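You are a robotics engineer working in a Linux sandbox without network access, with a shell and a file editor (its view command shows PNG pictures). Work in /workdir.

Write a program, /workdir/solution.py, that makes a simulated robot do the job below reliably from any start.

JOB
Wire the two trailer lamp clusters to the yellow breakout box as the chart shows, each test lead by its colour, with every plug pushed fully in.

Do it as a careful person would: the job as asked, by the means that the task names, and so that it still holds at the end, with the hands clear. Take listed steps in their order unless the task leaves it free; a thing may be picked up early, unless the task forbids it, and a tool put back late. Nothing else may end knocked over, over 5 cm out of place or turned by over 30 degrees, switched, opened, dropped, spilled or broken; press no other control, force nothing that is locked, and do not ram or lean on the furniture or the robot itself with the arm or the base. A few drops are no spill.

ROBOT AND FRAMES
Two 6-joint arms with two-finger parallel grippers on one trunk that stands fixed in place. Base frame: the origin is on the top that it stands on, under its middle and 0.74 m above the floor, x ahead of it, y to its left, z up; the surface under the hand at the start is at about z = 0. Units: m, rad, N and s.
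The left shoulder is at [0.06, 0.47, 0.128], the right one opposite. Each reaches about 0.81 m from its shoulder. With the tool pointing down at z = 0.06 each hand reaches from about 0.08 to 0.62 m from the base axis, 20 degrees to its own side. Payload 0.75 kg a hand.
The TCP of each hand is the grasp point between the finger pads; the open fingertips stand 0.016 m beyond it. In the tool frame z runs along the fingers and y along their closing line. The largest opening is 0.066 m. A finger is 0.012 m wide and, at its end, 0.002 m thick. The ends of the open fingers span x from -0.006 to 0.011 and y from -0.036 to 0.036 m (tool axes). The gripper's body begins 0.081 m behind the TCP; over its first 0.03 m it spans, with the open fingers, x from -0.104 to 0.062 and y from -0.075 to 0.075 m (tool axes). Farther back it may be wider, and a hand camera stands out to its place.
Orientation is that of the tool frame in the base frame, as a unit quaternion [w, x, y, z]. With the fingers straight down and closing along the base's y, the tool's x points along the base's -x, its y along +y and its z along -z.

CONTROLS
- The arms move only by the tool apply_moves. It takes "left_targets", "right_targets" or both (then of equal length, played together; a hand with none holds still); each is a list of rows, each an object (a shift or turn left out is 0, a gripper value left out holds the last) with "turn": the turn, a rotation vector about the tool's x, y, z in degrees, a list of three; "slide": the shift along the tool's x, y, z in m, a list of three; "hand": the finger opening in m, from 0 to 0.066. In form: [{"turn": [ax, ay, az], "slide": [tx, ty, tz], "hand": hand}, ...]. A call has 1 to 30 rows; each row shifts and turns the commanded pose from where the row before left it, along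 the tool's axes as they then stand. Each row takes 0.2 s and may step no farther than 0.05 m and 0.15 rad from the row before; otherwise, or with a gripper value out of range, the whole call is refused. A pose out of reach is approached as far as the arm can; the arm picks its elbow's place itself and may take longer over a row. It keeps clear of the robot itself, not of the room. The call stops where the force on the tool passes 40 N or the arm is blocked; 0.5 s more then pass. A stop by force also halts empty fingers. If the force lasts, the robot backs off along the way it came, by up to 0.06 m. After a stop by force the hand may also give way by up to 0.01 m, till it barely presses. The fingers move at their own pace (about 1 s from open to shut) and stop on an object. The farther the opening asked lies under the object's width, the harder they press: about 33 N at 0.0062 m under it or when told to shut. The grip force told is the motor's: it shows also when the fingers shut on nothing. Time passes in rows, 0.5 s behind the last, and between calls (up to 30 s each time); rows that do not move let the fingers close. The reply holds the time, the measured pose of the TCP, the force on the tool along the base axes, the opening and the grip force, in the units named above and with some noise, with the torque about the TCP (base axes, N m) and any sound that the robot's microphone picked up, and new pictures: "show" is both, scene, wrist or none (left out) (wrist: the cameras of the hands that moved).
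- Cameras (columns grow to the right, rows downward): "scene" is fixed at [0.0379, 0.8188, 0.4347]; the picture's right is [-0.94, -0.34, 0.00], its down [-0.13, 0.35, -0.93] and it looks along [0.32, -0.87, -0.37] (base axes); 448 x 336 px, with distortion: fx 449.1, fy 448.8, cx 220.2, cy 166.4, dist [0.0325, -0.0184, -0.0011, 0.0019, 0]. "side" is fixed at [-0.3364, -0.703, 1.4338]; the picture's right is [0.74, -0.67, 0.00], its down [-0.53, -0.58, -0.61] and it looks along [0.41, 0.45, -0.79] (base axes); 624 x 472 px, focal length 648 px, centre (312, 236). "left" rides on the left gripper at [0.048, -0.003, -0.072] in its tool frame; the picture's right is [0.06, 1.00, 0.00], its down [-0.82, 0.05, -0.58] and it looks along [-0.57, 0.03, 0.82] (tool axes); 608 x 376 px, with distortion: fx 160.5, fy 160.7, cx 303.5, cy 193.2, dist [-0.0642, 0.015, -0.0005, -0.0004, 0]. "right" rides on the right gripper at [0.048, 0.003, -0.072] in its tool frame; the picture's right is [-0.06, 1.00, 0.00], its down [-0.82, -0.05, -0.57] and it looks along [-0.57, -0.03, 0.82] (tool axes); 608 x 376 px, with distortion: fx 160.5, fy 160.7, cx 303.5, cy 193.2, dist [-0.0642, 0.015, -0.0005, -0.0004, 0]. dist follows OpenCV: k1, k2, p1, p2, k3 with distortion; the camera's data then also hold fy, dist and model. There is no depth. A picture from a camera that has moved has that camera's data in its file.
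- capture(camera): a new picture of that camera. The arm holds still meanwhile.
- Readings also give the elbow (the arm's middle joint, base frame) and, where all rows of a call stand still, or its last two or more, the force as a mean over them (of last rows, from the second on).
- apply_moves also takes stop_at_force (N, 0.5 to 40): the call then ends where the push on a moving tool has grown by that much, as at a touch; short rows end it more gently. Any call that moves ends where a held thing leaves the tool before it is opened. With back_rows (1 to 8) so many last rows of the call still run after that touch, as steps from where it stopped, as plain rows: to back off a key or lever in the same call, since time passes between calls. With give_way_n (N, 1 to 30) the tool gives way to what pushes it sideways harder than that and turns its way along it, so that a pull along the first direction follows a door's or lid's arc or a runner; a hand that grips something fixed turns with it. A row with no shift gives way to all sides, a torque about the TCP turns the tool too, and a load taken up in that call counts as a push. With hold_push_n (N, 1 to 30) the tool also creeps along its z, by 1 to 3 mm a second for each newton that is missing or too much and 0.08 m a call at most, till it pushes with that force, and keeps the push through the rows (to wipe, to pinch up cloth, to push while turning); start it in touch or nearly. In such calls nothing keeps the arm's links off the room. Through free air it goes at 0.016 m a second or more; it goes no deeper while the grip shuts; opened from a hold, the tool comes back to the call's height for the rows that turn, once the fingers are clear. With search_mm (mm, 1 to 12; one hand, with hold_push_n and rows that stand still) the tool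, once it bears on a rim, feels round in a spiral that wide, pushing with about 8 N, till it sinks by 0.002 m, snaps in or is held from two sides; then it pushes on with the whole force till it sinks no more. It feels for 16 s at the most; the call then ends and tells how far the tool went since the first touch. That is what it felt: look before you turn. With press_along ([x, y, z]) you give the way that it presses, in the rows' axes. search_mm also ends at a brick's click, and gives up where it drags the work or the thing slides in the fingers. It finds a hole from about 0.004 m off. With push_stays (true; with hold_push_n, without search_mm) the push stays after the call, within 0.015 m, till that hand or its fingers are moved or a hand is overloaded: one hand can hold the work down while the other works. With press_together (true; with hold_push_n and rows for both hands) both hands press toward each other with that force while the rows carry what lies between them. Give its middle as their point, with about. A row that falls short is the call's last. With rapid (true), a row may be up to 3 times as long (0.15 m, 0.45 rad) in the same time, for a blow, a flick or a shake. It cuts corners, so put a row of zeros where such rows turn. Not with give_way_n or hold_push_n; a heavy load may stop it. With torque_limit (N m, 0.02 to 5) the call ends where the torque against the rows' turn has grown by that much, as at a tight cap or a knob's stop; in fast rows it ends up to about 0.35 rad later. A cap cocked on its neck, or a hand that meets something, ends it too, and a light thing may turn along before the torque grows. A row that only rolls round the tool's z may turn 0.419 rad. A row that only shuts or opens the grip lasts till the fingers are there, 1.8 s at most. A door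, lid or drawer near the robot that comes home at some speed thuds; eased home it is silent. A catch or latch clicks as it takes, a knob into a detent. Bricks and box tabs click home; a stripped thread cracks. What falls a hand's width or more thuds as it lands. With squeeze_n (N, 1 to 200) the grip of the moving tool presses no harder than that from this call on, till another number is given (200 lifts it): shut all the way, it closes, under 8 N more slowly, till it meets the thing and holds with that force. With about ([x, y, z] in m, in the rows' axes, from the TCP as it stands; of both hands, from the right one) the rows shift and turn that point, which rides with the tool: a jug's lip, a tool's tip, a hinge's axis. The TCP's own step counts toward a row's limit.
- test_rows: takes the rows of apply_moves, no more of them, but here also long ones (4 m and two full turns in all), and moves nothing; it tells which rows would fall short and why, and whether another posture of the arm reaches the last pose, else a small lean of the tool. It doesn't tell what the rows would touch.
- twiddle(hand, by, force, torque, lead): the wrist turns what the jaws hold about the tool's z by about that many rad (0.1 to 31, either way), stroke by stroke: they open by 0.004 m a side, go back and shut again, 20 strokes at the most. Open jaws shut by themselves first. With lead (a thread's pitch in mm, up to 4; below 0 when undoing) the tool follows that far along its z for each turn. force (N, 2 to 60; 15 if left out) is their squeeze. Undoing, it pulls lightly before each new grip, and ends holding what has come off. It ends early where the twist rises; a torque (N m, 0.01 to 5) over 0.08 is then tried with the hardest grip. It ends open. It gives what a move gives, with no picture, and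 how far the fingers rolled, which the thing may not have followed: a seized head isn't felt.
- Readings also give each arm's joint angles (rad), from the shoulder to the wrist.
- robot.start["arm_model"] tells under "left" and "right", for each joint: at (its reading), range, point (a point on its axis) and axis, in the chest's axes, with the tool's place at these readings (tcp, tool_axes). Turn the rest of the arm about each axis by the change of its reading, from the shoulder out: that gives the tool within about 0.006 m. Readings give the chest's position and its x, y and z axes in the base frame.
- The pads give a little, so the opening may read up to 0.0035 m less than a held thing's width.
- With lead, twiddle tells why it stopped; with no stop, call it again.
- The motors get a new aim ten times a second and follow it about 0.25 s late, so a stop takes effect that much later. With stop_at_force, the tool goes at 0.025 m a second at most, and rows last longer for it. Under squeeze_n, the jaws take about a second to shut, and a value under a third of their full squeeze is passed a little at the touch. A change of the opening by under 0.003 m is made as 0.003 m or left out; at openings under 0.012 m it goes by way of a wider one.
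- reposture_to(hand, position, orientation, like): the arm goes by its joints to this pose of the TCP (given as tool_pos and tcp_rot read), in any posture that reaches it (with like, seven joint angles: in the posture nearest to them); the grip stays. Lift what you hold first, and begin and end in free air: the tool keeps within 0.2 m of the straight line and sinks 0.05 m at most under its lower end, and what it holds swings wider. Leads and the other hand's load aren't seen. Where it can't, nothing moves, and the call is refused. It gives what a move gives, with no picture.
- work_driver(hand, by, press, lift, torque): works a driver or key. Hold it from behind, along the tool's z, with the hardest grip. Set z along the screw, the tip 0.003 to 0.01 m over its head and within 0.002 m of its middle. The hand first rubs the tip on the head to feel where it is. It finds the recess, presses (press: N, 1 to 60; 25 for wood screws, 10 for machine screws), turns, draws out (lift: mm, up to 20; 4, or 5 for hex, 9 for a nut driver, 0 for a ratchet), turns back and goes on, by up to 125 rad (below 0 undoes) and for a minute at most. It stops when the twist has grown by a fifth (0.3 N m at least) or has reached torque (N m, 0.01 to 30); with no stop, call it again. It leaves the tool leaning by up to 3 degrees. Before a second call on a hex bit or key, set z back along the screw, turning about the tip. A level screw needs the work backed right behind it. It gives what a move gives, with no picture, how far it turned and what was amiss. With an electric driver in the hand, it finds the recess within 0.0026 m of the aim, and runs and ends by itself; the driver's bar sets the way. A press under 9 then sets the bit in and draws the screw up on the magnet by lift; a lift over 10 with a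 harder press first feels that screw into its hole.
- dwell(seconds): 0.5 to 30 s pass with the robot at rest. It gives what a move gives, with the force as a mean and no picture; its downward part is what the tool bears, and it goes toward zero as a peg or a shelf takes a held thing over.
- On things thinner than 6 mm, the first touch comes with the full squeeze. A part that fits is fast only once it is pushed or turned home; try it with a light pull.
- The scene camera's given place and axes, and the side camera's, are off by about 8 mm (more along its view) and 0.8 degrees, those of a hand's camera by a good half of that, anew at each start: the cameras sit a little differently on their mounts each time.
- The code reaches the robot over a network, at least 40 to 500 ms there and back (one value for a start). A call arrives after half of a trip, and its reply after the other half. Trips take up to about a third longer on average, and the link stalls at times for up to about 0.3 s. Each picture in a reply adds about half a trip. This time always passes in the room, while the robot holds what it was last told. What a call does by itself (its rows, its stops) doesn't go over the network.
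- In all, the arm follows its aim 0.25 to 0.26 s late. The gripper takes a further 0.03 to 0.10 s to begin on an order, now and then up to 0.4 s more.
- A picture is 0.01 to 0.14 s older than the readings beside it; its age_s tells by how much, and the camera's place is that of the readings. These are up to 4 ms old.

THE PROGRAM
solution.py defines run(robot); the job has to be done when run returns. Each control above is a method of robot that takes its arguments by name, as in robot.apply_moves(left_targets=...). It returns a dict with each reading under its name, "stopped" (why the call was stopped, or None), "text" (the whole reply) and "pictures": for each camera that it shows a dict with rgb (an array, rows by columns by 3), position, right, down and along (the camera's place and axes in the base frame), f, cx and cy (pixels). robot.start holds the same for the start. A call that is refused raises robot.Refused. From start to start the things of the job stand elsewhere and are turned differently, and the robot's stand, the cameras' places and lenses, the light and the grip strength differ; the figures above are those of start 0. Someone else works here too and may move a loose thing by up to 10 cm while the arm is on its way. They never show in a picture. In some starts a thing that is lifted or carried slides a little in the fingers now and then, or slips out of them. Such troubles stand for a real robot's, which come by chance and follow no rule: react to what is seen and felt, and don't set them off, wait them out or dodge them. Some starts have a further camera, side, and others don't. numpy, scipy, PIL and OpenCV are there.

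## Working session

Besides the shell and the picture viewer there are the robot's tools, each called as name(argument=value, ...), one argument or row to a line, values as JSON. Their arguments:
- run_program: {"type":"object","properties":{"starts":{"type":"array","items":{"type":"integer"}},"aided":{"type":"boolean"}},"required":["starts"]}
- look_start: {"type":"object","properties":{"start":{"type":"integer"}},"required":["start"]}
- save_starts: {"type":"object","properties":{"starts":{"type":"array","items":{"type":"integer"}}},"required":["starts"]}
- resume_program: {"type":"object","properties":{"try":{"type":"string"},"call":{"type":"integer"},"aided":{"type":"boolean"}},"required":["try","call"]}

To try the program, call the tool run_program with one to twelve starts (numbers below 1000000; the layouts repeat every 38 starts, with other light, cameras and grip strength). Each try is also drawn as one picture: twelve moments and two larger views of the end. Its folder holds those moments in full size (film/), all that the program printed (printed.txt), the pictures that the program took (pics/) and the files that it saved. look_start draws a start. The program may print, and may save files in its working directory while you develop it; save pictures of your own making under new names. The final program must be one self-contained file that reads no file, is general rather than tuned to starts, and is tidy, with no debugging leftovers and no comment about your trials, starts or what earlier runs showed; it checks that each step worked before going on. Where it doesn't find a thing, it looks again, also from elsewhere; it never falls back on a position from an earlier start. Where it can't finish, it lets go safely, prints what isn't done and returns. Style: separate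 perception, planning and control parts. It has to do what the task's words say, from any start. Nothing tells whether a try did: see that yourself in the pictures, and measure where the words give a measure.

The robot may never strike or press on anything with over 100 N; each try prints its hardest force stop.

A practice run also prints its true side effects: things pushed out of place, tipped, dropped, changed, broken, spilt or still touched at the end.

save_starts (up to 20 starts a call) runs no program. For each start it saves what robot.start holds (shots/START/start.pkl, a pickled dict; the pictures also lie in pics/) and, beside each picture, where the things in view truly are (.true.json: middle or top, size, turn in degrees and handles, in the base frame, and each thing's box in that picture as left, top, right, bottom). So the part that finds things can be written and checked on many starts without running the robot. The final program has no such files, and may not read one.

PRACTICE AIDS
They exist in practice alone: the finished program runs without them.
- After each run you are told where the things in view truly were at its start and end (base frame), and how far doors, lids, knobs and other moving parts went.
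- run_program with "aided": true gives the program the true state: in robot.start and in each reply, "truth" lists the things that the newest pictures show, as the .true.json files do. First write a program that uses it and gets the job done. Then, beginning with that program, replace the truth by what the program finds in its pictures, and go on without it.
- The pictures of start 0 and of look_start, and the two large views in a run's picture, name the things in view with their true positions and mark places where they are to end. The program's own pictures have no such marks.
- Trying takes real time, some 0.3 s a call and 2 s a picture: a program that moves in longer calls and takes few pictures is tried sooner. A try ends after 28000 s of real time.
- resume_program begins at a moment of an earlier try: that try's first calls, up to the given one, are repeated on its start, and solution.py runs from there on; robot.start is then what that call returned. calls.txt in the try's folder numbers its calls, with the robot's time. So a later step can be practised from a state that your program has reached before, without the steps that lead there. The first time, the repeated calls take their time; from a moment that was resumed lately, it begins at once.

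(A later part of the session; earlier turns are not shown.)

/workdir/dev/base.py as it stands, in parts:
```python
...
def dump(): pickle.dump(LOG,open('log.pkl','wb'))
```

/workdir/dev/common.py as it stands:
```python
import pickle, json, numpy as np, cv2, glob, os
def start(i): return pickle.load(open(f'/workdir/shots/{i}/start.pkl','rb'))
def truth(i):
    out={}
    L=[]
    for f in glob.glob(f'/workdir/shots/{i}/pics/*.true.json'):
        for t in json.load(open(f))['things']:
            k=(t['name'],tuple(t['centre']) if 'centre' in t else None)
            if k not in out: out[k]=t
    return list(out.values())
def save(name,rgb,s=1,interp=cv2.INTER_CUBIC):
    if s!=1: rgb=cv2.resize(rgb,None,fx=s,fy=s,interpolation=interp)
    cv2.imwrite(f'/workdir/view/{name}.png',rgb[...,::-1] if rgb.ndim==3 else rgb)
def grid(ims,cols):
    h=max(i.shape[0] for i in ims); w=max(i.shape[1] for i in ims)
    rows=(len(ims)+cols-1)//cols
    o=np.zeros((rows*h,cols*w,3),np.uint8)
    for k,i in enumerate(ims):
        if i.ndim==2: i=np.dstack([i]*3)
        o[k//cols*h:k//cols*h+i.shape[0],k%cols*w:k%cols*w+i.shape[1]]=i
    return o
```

View /workdir/view/a.png

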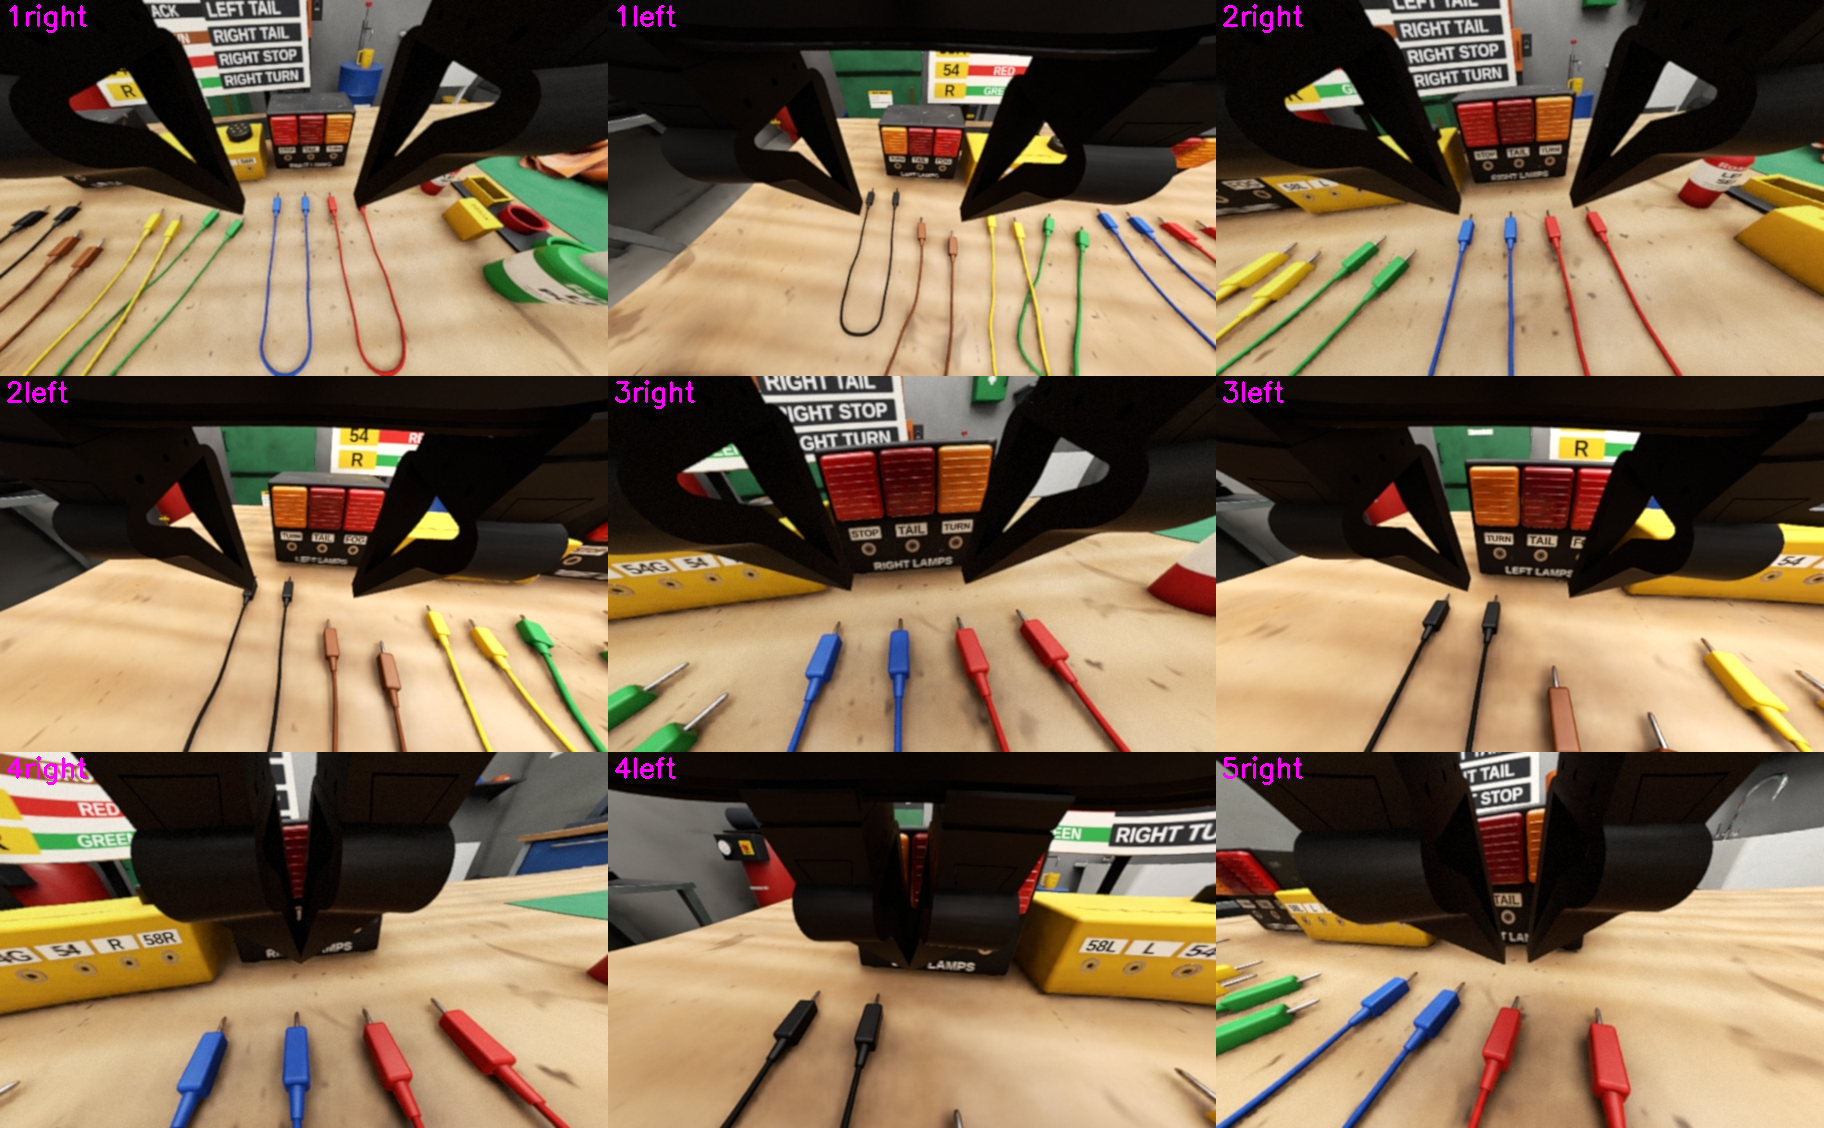

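View /workdir/view/b.png

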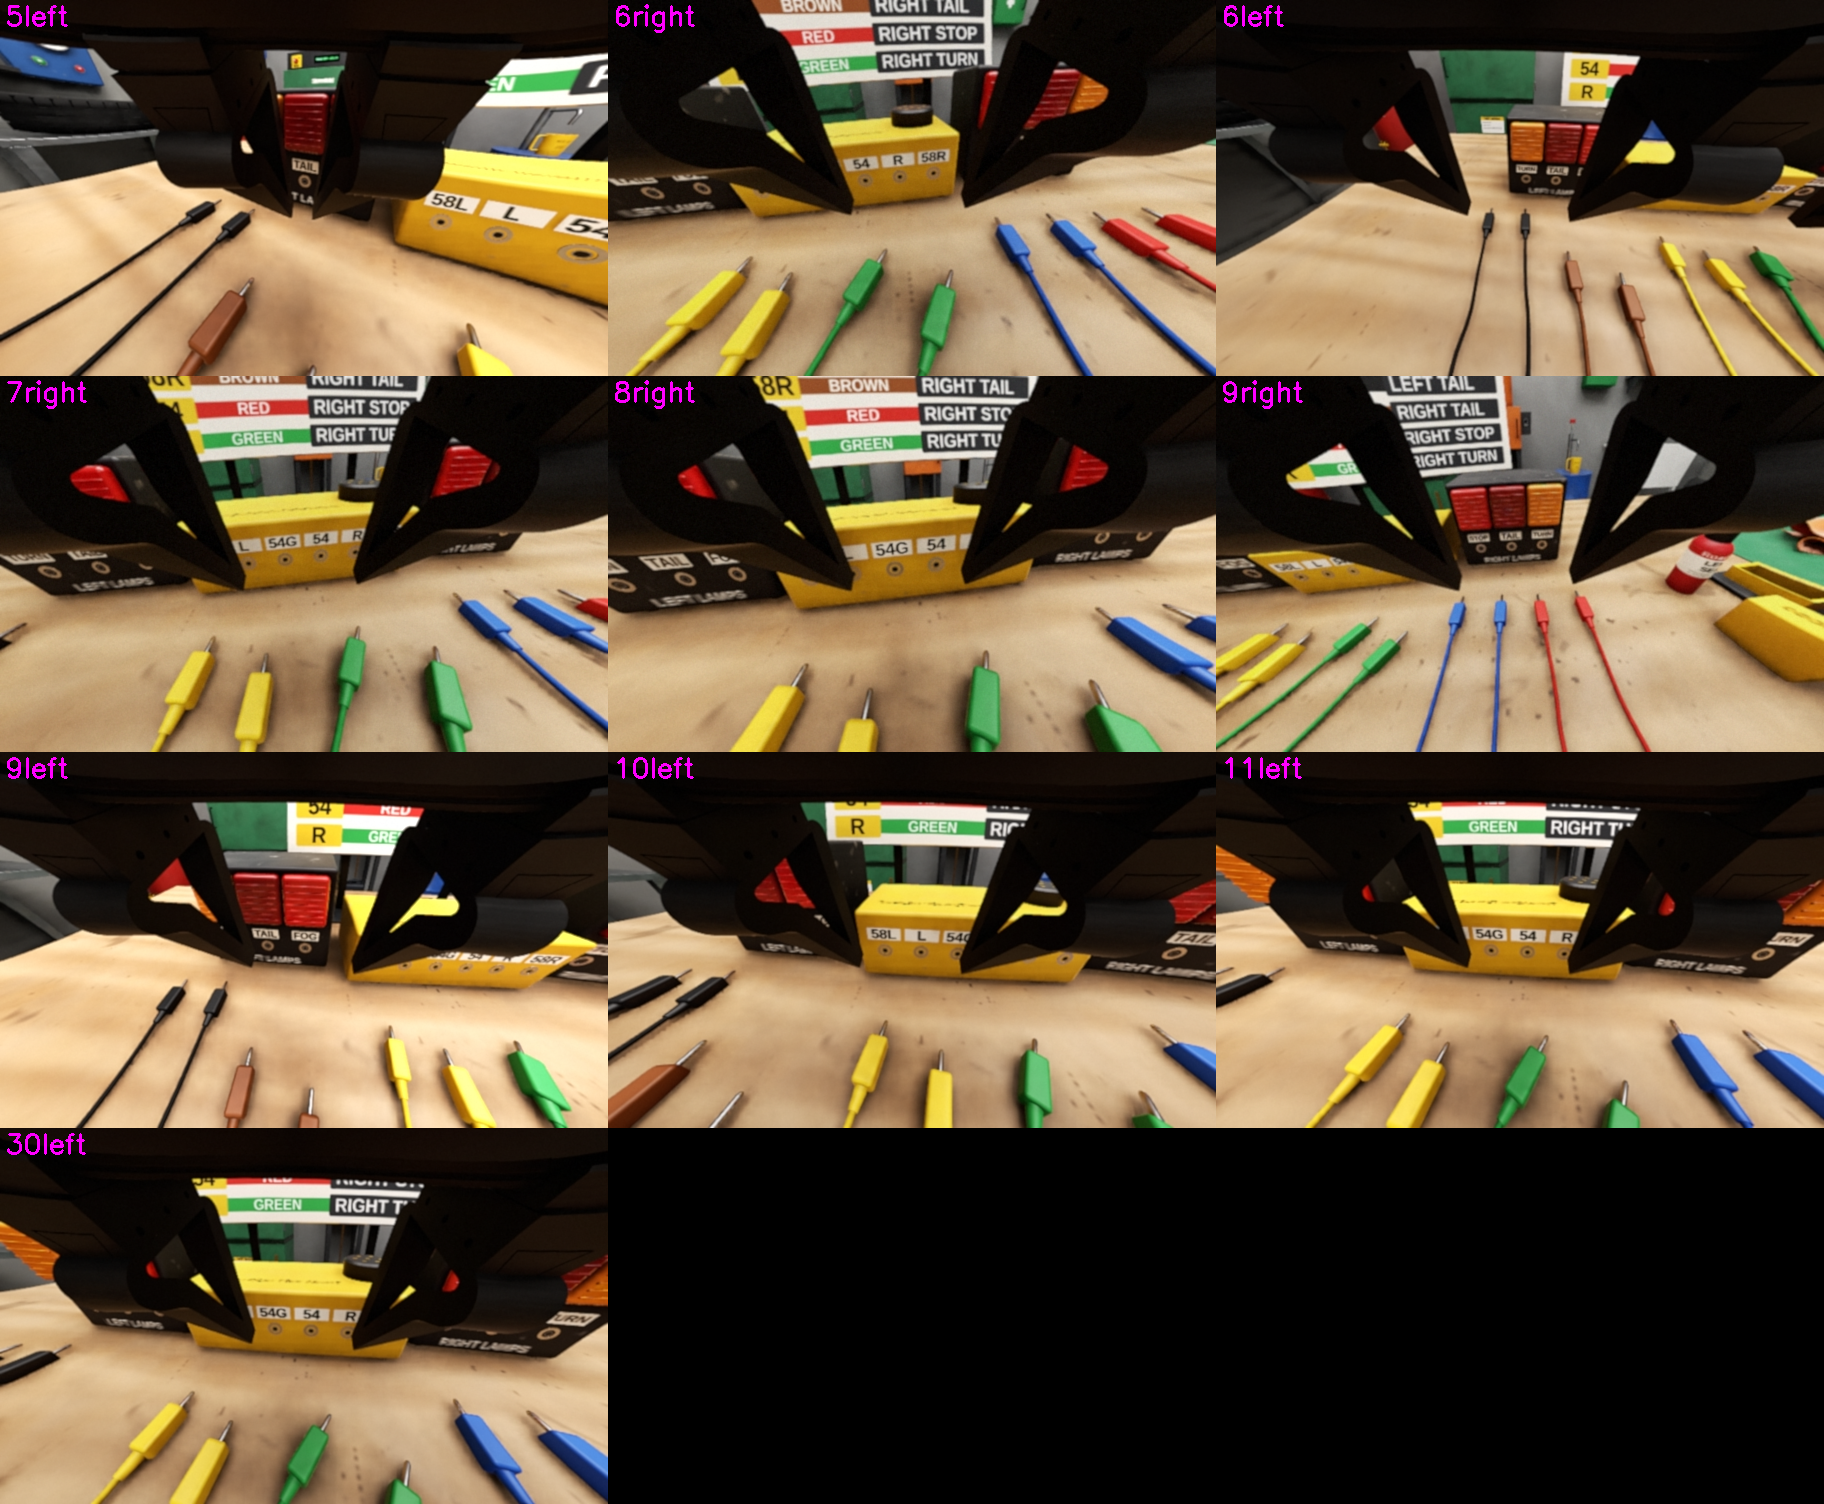

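```bash
cd /workdir/dev; cat > kin.py <<'E'
import numpy as np
from scipy.spatial.transform import Rotation as Rot
IDX=[0,1,3,4,5,6]
def qR(q): return Rot.from_quat([q[1],q[2],q[3],q[0]]).as_matrix()
class Kin:
    def __init__(s,st,h):
        m=st['arm_model'][h]; c=np.array(st['chest position'])
        s.at=np.array(m['at'])[IDX]; s.pt=np.array(m['point'])[IDX]+c; ax=np.array(m['axis'])[IDX]; s.ax=ax/np.linalg.norm(ax,axis=1)[:,None]
        s.tcp=np.array(m['tcp'])+c; s.R=Rot.from_matrix(np.array(m['tool_axes']).T).as_matrix()
    def fk(s,q):
        R=np.eye(3); t=np.zeros(3); A=[];P=[]
        for a,p,d in zip(s.ax,s.pt,q-s.at):
            A.append(R@a); P.append(R@p+t)
            Q=Rot.from_rotvec(a*d).as_matrix()
            t=t+R@(p-Q@p); R=R@Q
        p=R@s.tcp+t; A=np.array(A); P=np.array(P)
        return p,R@s.R,np.vstack([np.cross(A,p-P).T,A.T])
    def ik(s,p,R,q):
        for _ in range(20):
            p0,R0,J=s.fk(q); e=np.r_[p-p0,Rot.from_matrix(R@R0.T).as_rotvec()]
            q=q+np.linalg.solve(J,e)
        return q
E
python3 -c "
from common import *
from kin import *
np.set_printoptions(precision=2,suppress=True,linewidth=200)
L=pickle.load(open('../runs/003_start0/log.pkl','rb'))
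for h in ('left','right'):
    K=Kin(L[0][2],h); D=[];T=[]
    for i,e in enumerate(L[1:30 if h=='left' else 10]):
        r=e[2]; q=np.array(r[h+'_joint angles'])[IDX]; p,R,J=K.fk(q)
        pm,Rm=np.array(r[h+'_tool_pos']),qR(r[h+'_tcp_rot'])
        qm=K.ik(pm,Rm,q); qc=K.ik(*e[3][h],q)
        tau=-J.T@np.r_[r[h+'_force'],r[h+'_torque']]
        print(h,i+1,'fk',(p-pm)*1e3,'dq mrad',(qc-qm)*1e3,'tau',tau)
        D.append(qc-qm);T.append(tau)
    D=np.array(D);T=np.array(T)
    print([np.polyfit(D[:,j],T[:,j],1) for j in range(6)])
ims=[]
for i,c,x0,y0 in [(3,'right',200,50),(3,'left',210,60),(8,'right',170,90),(10,'left',220,100),(5,'left',400,130),(4,'right',0,110)]:
    im=L[i][2]['pictures'][c]['rgb'][::-1,::-1][y0:y0+160,x0:x0+208]
    ims.append(cv2.resize(im,None,fx=3,fy=3,interpolation=cv2.INTER_CUBIC))
save('a',grid(ims,3))
"
```

```text
left 1 fk [-0.2   0.02  0.4 ] dq mrad [ 5.27 -7.55  2.98 -2.79  1.24  7.56] tau [-0.15 -0.28  2.86  0.07  1.7  -0.01]
left 2 fk [-0.08  0.1   0.2 ] dq mrad [-0.19  6.29  6.58 -4.96 -6.19  3.19] tau [-0.02  1.59  1.23  0.09 -0.26 -0.02]
left 3 fk [ 0.38 -0.18  0.26] dq mrad [-6.33  6.9  -4.47 -9.06 -7.84  4.02] tau [ 0.32 -0.11 -2.93 -0.4  -1.84 -0.07]
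left 4 fk [ 0.1  -0.12  0.01] dq mrad [ -0.53   5.75  -2.97 -18.09  -3.43  10.82] tau [ 0.59 -0.01 -2.53 -0.36 -1.61 -0.11]
left 5 fk [ 0.3  -0.13  0.81] dq mrad [-1.09  6.62 -1.64 -2.86 -1.4  -0.28] tau [ 0.99  0.06 -2.37 -0.31 -1.24 -0.01]
left 6 fk [-0.02 -0.37  0.01] dq mrad [ -6.64 -10.92   2.4    4.53   6.86 -11.  ] tau [-0.85 -0.3   3.06  0.07  2.41  0.01]
left 7 fk [-0.27 -0.39  0.14] dq mrad [-5.41 -7.61  1.73  0.22  7.64 -7.2 ] tau [-0.72  0.25  2.67  0.02  1.67  0.  ]
left 8 fk [-0.16 -0.5   0.46] dq mrad [-5.36 -7.15  1.28  0.21  7.64 -7.15] tau [-0.61 -0.06  3.1   0.18  2.05  0.03]
left 9 fk [-0.28 -0.15 -0.21] dq mrad [ 1.98  9.04 -9.08 -0.6   5.32  1.53] tau [ 0.7  -0.27 -3.07 -0.25 -1.58 -0.05]
left 10 fk [ 0.08 -0.3   0.46] dq mrad [ 0.82  8.12 -5.09 -6.74  0.48  6.92] tau [ 0.57 -0.38 -3.36 -0.5  -1.88 -0.05]
left 11 fk [ 0.22  0.08 -0.64] dq mrad [ 1.71  3.33 -2.55 -1.41  0.11  4.45] tau [ 1.08 -2.02 -4.64 -0.35 -2.65  0.07]
left 12 fk [ 0.26  0.09 -0.04] dq mrad [ 0.79 -0.26  3.81 -1.86 -2.78  4.84] tau [ 1.31 -0.61 -3.64 -0.07 -2.52  0.08]
left 13 fk [ 0.26  0.19 -0.04] dq mrad [-0.3  -3.66  9.83 -2.25 -5.6   4.98] tau [0.27 0.55 0.35 0.27 0.11 0.06]
left 14 fk [-0.11  0.15 -0.1 ] dq mrad [-0.28 -7.79 15.75 -4.38 -9.9   7.07] tau [-1.04  1.48  2.17  0.22  1.05  0.07]
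left 15 fk [ 0.14 -0.06 -0.19] dq mrad [-2.04 -9.17 12.95 -2.4  -8.59  3.48] tau [-0.87  0.9   2.18  0.16  1.18  0.02]
left 16 fk [ 0.   -0.09 -0.12] dq mrad [ -2.34 -12.34  11.63  -4.27  -8.86   7.22] tau [-1.02  1.19  3.24  0.31  1.9   0.04]
left 17 fk [ 0.   -0.19 -0.12] dq mrad [-1.24 -8.99  5.7  -3.88 -6.09  7.1 ] tau [-0.66  0.49  1.71  0.14  1.02  0.03]
left 18 fk [-0.1  -0.19 -0.12] dq mrad [-0.07 -6.11  0.61 -3.58 -3.62  7.22] tau [ 0.26 -1.2  -1.21 -0.05 -0.49  0.06]
left 19 fk [-0.21 -0.16  0.02] dq mrad [ 0.58 -3.41 -0.03 -1.41 -0.59  4.71] tau [ 0.85 -1.88 -3.71 -0.35 -1.96  0.01]
left 20 fk [-0.11 -0.25  0.1 ] dq mrad [ 1.37 -0.05  0.65 -0.52 -1.69  4.09] tau [ 0.31 -1.19 -3.57 -0.39 -2.12  0.06]
left 21 fk [-0.36 -0.24  0.18] dq mrad [ 2.96  2.12  3.76 -3.16 -3.04  3.91] tau [ 1.07 -0.35 -3.45 -0.15 -2.46 -0.02]
left 22 fk [-0.32  0.01 -0.04] dq mrad [ 2.17 -0.27  1.39 -0.42 -2.65  1.05] tau [ 1.53 -0.81 -3.41 -0.2  -2.22 -0.03]
left 23 fk [ 0.09 -0.5   0.23] dq mrad [ 1.82 -2.4  -0.41  1.27 -1.03 -1.05] tau [ 0.9  -1.21 -3.34 -0.37 -1.99 -0.04]
left 24 fk [-0.1  -0.09 -0.04] dq mrad [ 2.44 -3.91 -3.65  0.62  0.47 -3.44] tau [ 1.16 -1.36 -3.04 -0.23 -1.69 -0.04]
left 25 fk [ 0.04 -0.26 -0.1 ] dq mrad [ 1.82 -6.19 -5.55  3.16  0.39 -5.81] tau [ 0.94 -1.61 -2.71 -0.24 -1.3  -0.04]
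left 26 fk [ 0.04 -0.16 -0.3 ] dq mrad [ 1.73 -4.21 -1.4   1.9  -5.23 -3.1 ] tau [ 0.65 -0.7  -1.83 -0.21 -1.32 -0.05]
left 27 fk [0.04 0.08 0.09] dq mrad [ 1.99 -2.47  1.32 -0.37 -5.01  0.89] tau [ 0.07  1.    0.48  0.04 -0.26 -0.03]
left 28 fk [0.07 0.01 0.24] dq mrad [ 1.78  0.04  3.05 -0.44 -6.58  1.85] tau [ 0.63  0.89 -0.02  0.17 -0.69 -0.  ]
left 29 fk [ 0.13 -0.01  0.1 ] dq mrad [ 1.99  2.6   6.18 -0.6  -7.59  1.38] tau [ 0.07  1.29  0.39  0.03 -0.48 -0.04]
[array([149.78,   0.29]), array([-12.38,  -0.18]), array([299.96,  -1.44]), array([ 9.7 , -0.07]), array([30.04, -0.53]), array([ 1.23, -0.  ])]
right 1 fk [ 0.22 -0.12  0.52] dq mrad [  2.57 -17.08  13.15  -3.65  -8.     7.55] tau [-0.16  0.27  4.01  0.17  2.55  0.01]
right 2 fk [ 0.05 -0.43 -0.01] dq mrad [ 0.35 14.58  0.06 -8.61 -0.9   4.9 ] tau [ 0.16  2.02  1.9   0.27  0.18 -0.05]
right 3 fk [0.37 0.19 0.8 ] dq mrad [ 1.12  5.38 -5.89 -4.82  1.59  3.59] tau [ 0.62  0.02 -2.4  -0.3  -1.71 -0.06]
right 4 fk [ 0.21 -0.27 -0.3 ] dq mrad [ 2.26  7.32  7.57 -5.2  -2.13  3.25] tau [-0.13  2.36  2.22  0.32  0.33 -0.05]
right 5 fk [ 0.29 -0.27  0.42] dq mrad [ -2.44 -17.35   6.98   9.48  -2.1  -14.62] tau [-0.87 -0.92  3.26  0.26  1.81  0.06]
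right 6 fk [ 0.33 -0.45  0.33] dq mrad [  2.31  11.06 -15.27  -3.1    4.57   5.68] tau [ 1.28 -0.96 -4.52 -0.2  -3.29  0.09]
right 7 fk [-0.61  0.11 -0.55] dq mrad [  0.19  10.02 -13.96   1.43  -0.96  -4.6 ] tau [ 1.6  -2.69 -5.06 -0.19 -4.99 -0.  ]
right 8 fk [-0.47  0.35  0.2 ] dq mrad [-0.05  7.26  3.13 -7.7  -9.26  7.71] tau [ 0.58  0.36 -0.65 -0.04 -1.26 -0.04]
right 9 fk [-0.42  0.01  0.25] dq mrad [ -2.12 -10.53   0.65   4.52   0.86  -5.8 ] tau [-0.94 -0.    4.07  0.33  2.55  0.04]
[array([237.91,   0.13]), array([17.95,  0.03]), array([330.33,   0.45]), array([9.17, 0.09]), array([-200.99,   -0.79]), array([-3.48,  0.  ])]
```

View /workdir/view/a.png

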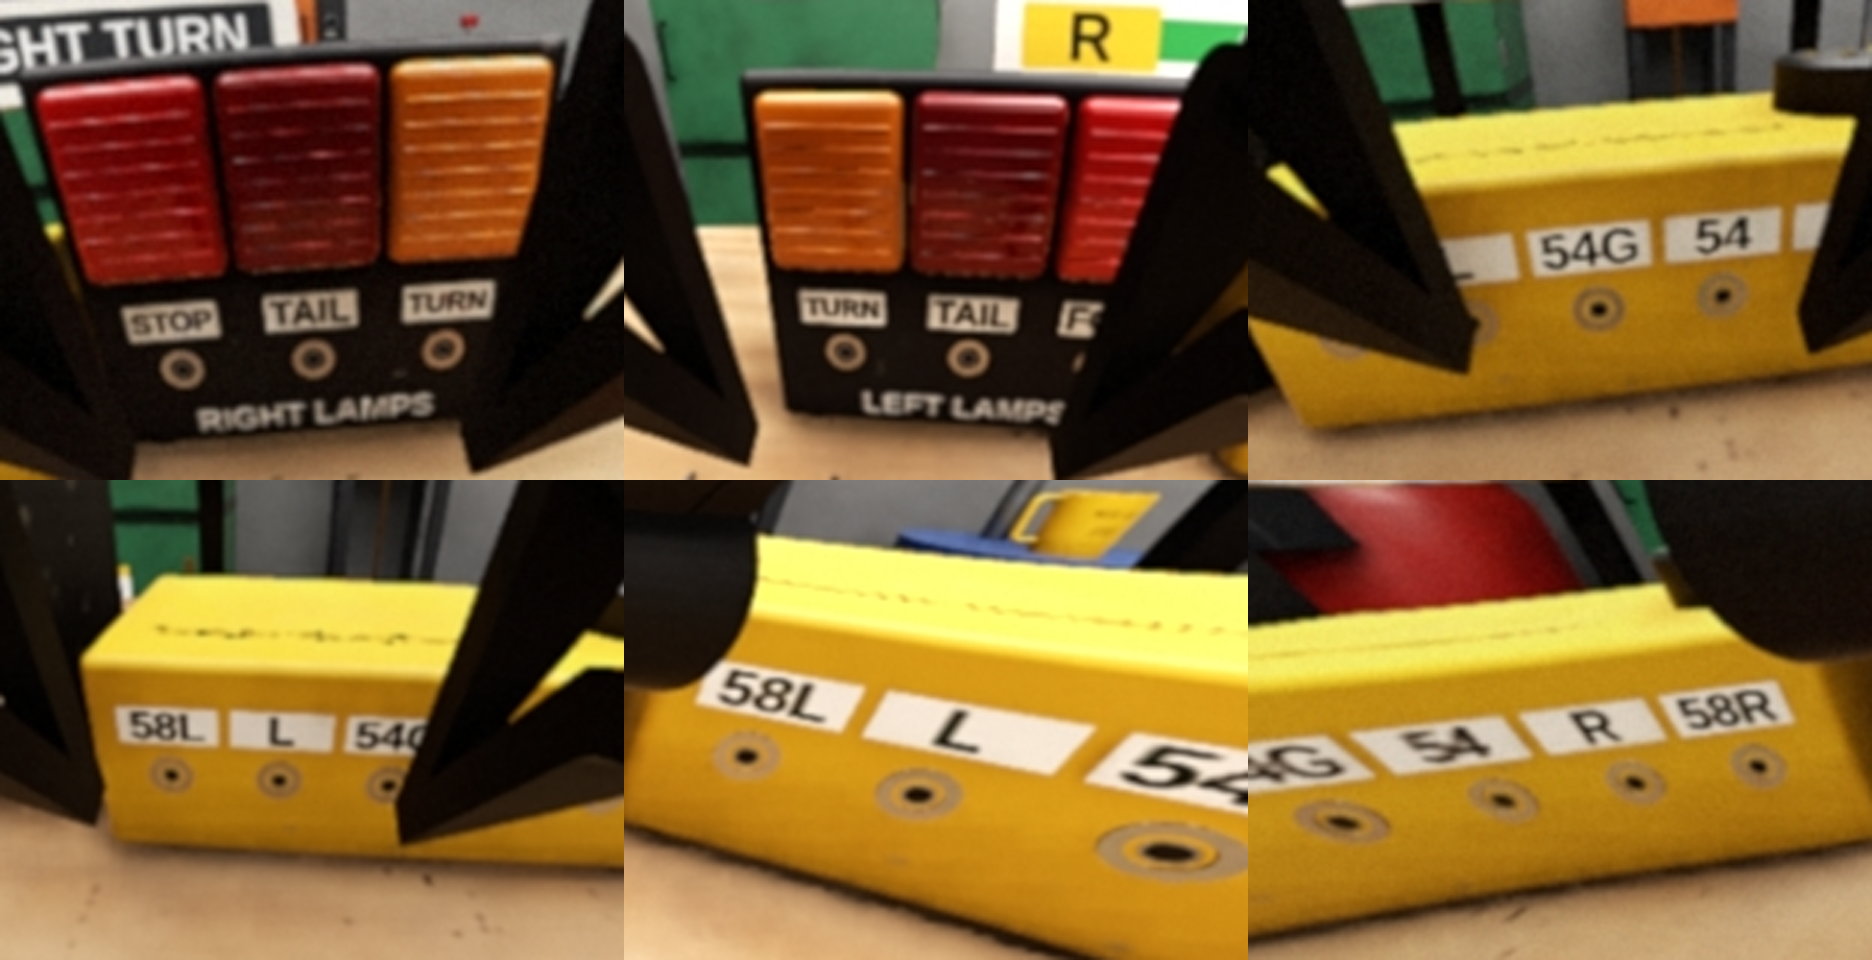

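```bash
cd /workdir/dev; cat > cam.py <<'E'
import numpy as np, cv2
from scipy.spatial.transform import Rotation as Rot
class Cam:
    def __init__(s,p):
        s.rgb=p['rgb']; s.t=np.array(p['position'],float)
        s.R=Rot.from_matrix(np.array([p['right'],p['down'],p['along']]).T).as_matrix()
        s.f=np.array([p['f'],p.get('fy',p['f'])]); s.c=np.array([p['cx'],p['cy']]); s.d=np.array(p.get('dist',[0]*5),float)
        s.K=np.array([[s.f[0],0,s.c[0]],[0,s.f[1],s.c[1]],[0,0,1]])
    def moved(s,x):
        import copy
        c=copy.copy(s); c.t=s.t+x[:3]; c.R=Rot.from_rotvec(x[3:6]).as_matrix()@s.R; return c
    def proj(s,P):
        Q=(np.asarray(P)-s.t)@s.R; z=np.maximum(Q[...,2],1e-3); x=Q[...,0]/z; y=Q[...,1]/z
        k1,k2,p1,p2,k3=s.d; r=x*x+y*y; g=1+r*(k1+r*(k2+r*k3))
        return np.stack([x*g+2*p1*x*y+p2*(r+2*x*x),y*g+p1*(r+2*y*y)+2*p2*x*y],-1)*s.f+s.c
    def ray(s,uv):
        n=cv2.undistortPointsIter(np.asarray(uv,float).reshape(-1,1,2),s.K,s.d,None,None,(3,30,1e-9)).reshape(-1,2)
        return np.c_[n,np.ones(len(n))]@s.R.T
    def sample(s,P,img=None):
        uv=s.proj(P).astype(np.float32)
        return cv2.remap(s.rgb if img is None else img,uv[...,0],uv[...,1],cv2.INTER_CUBIC)
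def top(c,x0,x1,y0,y1,z,res):
    X,Y=np.meshgrid(np.arange(x1,x0,-res),np.arange(y1,y0,-res),indexing='ij')
    return c.sample(np.dstack([X,Y,X*0+z]))
E
python3 -c "
from common import *
from cam import *
L=pickle.load(open('../runs/003_start0/log.pkl','rb'))
ims=[]
for i,h in [(0,'left'),(0,'right'),(1,'left'),(1,'right'),(3,'left'),(3,'right'),(11,'left'),(7,'right')]:
    c=Cam(L[i][2]['pictures'][h]); im=top(c,0.28,0.53,-0.3,0.42,0.0065,0.0008)
    for t in truth(0):
        if 'plug' in t['name']:
            x,y,_=t['centre']; cv2.drawMarker(im,(int((0.42-y)/0.0008),int((0.53-x)/0.0008)),(255,0,255),0,12)
    ims.append(im)
save('a',grid(ims,2))
"
```

```text
(no output)
```

View /workdir/view/a.png

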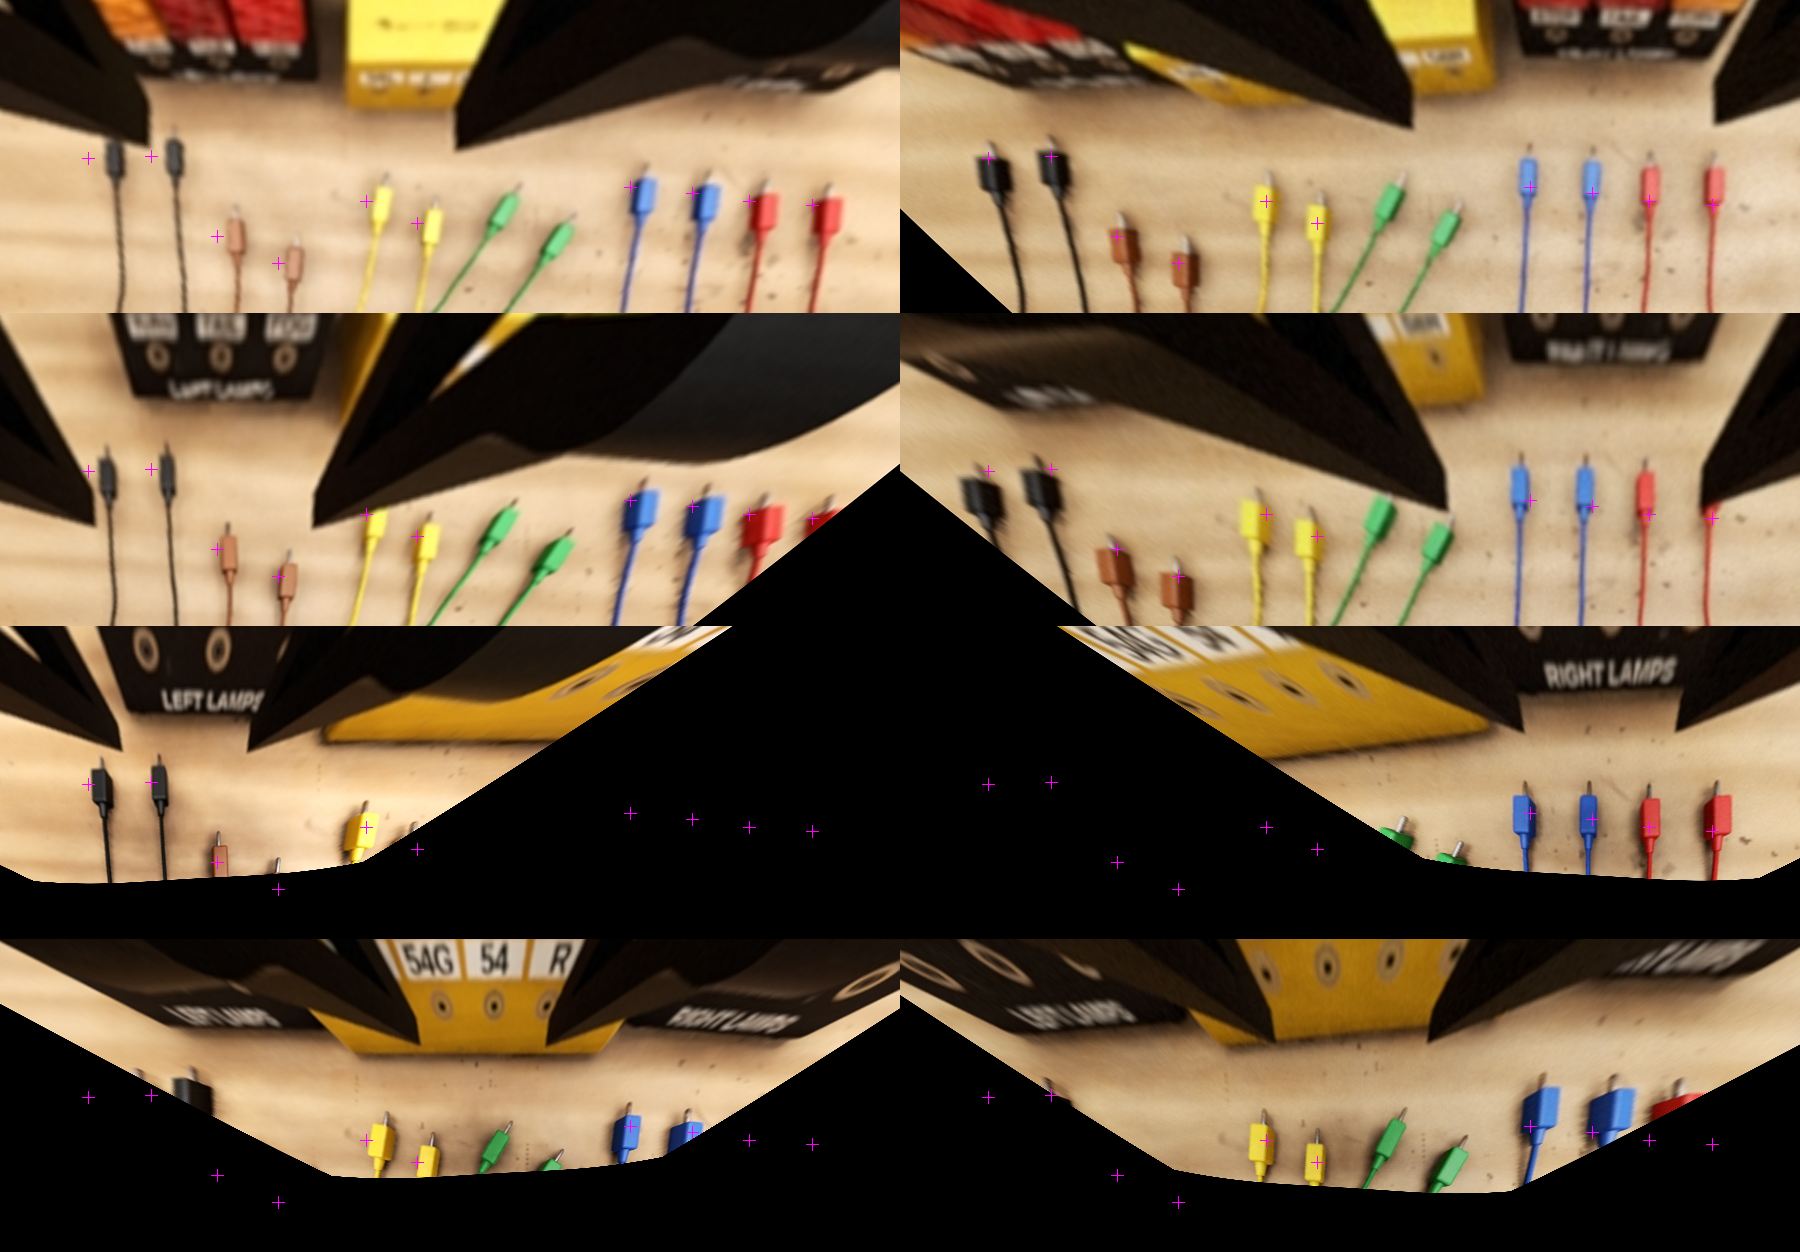

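```bash
cd /workdir/dev; cat > fit0.py <<'E'
from common import *
from cam import *
from scipy.optimize import least_squares
np.set_printoptions(precision=2,suppress=True,linewidth=200)
L=pickle.load(open('../runs/003_start0/log.pkl','rb'))
def body(x0,x1,w=0.0065,r=0.002):
    d=np.array([[a,b,c] for a in(0,.5,1) for b in (0,.5,1) for c in (0,.5,1) if a+b+c>0 and max(a,b,c)==1]); d=d/np.linalg.norm(d,axis=1)[:,None]
    out=[]
    for sx in(-1,1):
        for sy in(-1,1):
            for sz in(-1,1):
                out.append(np.array([(x1-r) if sx>0 else (x0+r),sy*(w-r),sz*(w-r)])+r*d*[sx,sy,sz])
    return np.vstack(out)
def place(P,x,y,a): return P@Rot.from_euler('z',a).as_matrix().T+[x,y,0.0065]
def masks(rgb):
    f=rgb.astype(float); r,g,b=f[...,0],f[...,1],f[...,2]; s=r+g+b+20
    return dict(blue=(b-r)/s>0.08,red=((r-g)/s>0.25)&((g-b)/s<0.06),yellow=((g-b)/s>0.2)&((r-g)/s<0.1),green=(g-r)/s>0.08,black=s<230,brown=((r-g)/s>0.15)&((g-b)/s>0.05)&(s<480))
def sdist(poly,pts):
    a=poly; b=np.roll(poly,-1,0); d=b-a; l=np.linalg.norm(d,axis=1)+1e-9
    n=np.c_[d[:,1],-d[:,0]]/l[:,None]
    if np.mean(((a-a.mean(0))*n).sum(1))<0: n=-n
    return ((pts[:,None]-a)*n).sum(2).max(1)
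def hull(c,P):
    uv=c.proj(P); i=cv2.convexHull(uv.astype(np.float32),returnPoints=False)[:,0]; return uv[i]
def edges(c,poly,R):
    a=poly; b=np.roll(poly,-1,0); l=np.linalg.norm(b-a,axis=1); cs=np.r_[0,np.cumsum(l)]
    s=np.linspace(0,cs[-1],40,endpoint=False); k=np.searchsorted(cs,s,'right')-1
    d=(b-a)[k]/l[k,None]; p=a[k]+d*(s-cs[k])[:,None]; n=np.c_[d[:,1],-d[:,0]]
    if np.mean(((p-p.mean(0))*n).sum(1))<0: n=-n
    t=np.arange(-R,R+.01,.25); uv=(p[:,None]+n[:,None]*t[:,None]).astype(np.float32)
    f=c.rgb.astype(np.float32); I=cv2.remap(f,uv[...,0],uv[...,1],cv2.INTER_CUBIC)
    g=np.linalg.norm(I[:,4:]-I[:,:-4],axis=2); j=g.argmax(1)
    ok=(g.max(1)>15)&(j>0)&(j<g.shape[1]-1)
    return (p+n*t[j+2][:,None])[ok]
PL=[(t['name'].split()[0],t['centre'][0],t['centre'][1],np.radians(t['yaw']+90)) for t in truth(0) if 'plug' in t['name']]
views=[(i,h) for i,e in enumerate(L) for h in e[2].get('pictures',{}) if h in('left','right')]
res={}
sh=np.array([-0.014,0.014,0.0065])
for i,h in views:
    c=Cam(L[i][2]['pictures'][h]); M=masks(c.rgb); obs=[]
    X,Y=np.meshgrid(np.arange(0.25,0.46,0.001),np.arange(-0.3,0.42,0.001),indexing='ij'); G=np.dstack([X,Y,X*0+0.0065])
    for n,x,y,a in PL:
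        m=c.sample(G,M[n].astype(np.float32))>0.5
        m=cv2.morphologyEx(m.astype(np.uint8),cv2.MORPH_OPEN,np.ones((11,10)))
        k,lab,st,cen=cv2.connectedComponentsWithStats(m)
        for j in range(1,k):
            p=np.array([0.25+cen[j,1]*.001,-0.3+cen[j,0]*.001,0.0065])
            uv=c.proj(p)
            if np.hypot(p[0]-x,p[1]-y)<0.023 and 250<st[j,4]<1300 and 25<uv[0]<583 and 25<uv[1]<350: obs.append(((n,x,y,a),uv))
    if len(obs)<3: print(i,h,'few'); continue
    P=np.array([[o[0][1],o[0][2],0.0065] for o in obs]); U=np.array([o[1] for o in obs])
    x=least_squares(lambda x:np.r_[(c.moved(x).proj(P)-U).ravel(),x[:3]/0.005,x[3:]/0.05],np.zeros(6),loss='soft_l1').x
    for R in(4,3,2):
        E=[edges(c,hull(c.moved(x),place(body(*sh),*o[0][1:])),R) for o in obs]
        f=lambda x:np.r_[np.concatenate([sdist(hull(c.moved(x),place(body(*sh),*o[0][1:])),e) for o,e in zip(obs,E)]),x[:3]/0.005,x[3:]/0.05]
        x=least_squares(f,x,loss='cauchy',f_scale=.7,x_scale=[.01]*3+[.1]*3).x
    res[i,h]=(x,obs,E,c)
    print(i,h,len(obs),'dt',x[:3]*1e3,'rot',np.degrees(x[3:]),'med',np.median(abs(f(x))).round(2))
pickle.dump(res,open('fit0.pkl','wb'))
ims=[]
for k in [(3,'right'),(3,'left'),(7,'right'),(10,'left')]:
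    x,obs,E,c=res[k]; im=cv2.resize(c.rgb,None,fx=3,fy=3,interpolation=cv2.INTER_CUBIC)
    for o in obs: cv2.polylines(im,[((hull(c.moved(x),place(body(*sh),*o[0][1:]))+.5)*3-.5).round().astype(int)],True,(0,255,255),1)
    ims.append(im[:480][::-1,::-1])
save('a',grid(ims,1))
E
python3 fit0.py
```

```text
0 right 8 dt [-0.77 -2.49  0.51] rot [ 0.93  1.45 -2.51] med 0.26
0 left 4 dt [-1.25 -2.07 36.06] rot [3.31 0.9  1.95] med 0.23
1 right 8 dt [ 1.33 -1.6  -0.62] rot [ 1.08  1.98 -3.32] med 0.26
1 left 3 dt [-14.9    6.85  26.05] rot [2.16 0.25 2.72] med 0.22
2 right 6 dt [ 1.54 -1.79 -2.07] rot [ 1.53  1.53 -3.95] med 0.3
2 left few
3 right 4 dt [ 0.22 -1.94 -3.37] rot [ 1.74  0.26 -4.23] med 0.33
3 left few
4 right 4 dt [ 2.71 -3.02 -2.66] rot [ 2.07  0.91 -4.08] med 0.4
4 left few
5 right 4 dt [ 1.13 -1.81 -3.01] rot [ 1.82  0.23 -4.62] med 0.4
5 left few
6 right 5 dt [ 2.81 -1.48 -1.66] rot [ 1.42  1.46 -3.7 ] med 0.33
6 left 3 dt [-2.72 -1.07  9.75] rot [1.2  0.26 1.57] med 0.31
7 right 4 dt [ 3.43 -3.68 -3.83] rot [ 0.93  1.89 -2.63] med 0.43
8 right few
9 right 6 dt [-0.27 -1.34 -3.02] rot [ 1.55  0.89 -3.96] med 0.29
9 left few
10 left 3 dt [-3.84 18.23  9.77] rot [-5.13  0.05 -5.01] med 0.55
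11 left 4 dt [-2.93  4.64  2.63] rot [-1.01 -1.24 -0.56] med 0.35
30 left 4 dt [-4.69  4.82  3.16] rot [-1.13 -1.02  0.15] med 0.39Traceback (most recent call last):
  File "/workdir/dev/fit0.py", line 62, in <module>
    x,obs,E,c=res[k]; im=cv2.resize(c.rgb,None,fx=3,fy=3,interpolation=cv2.INTER_CUBIC)
              ~~~^^^
KeyError: (3, 'left')
```

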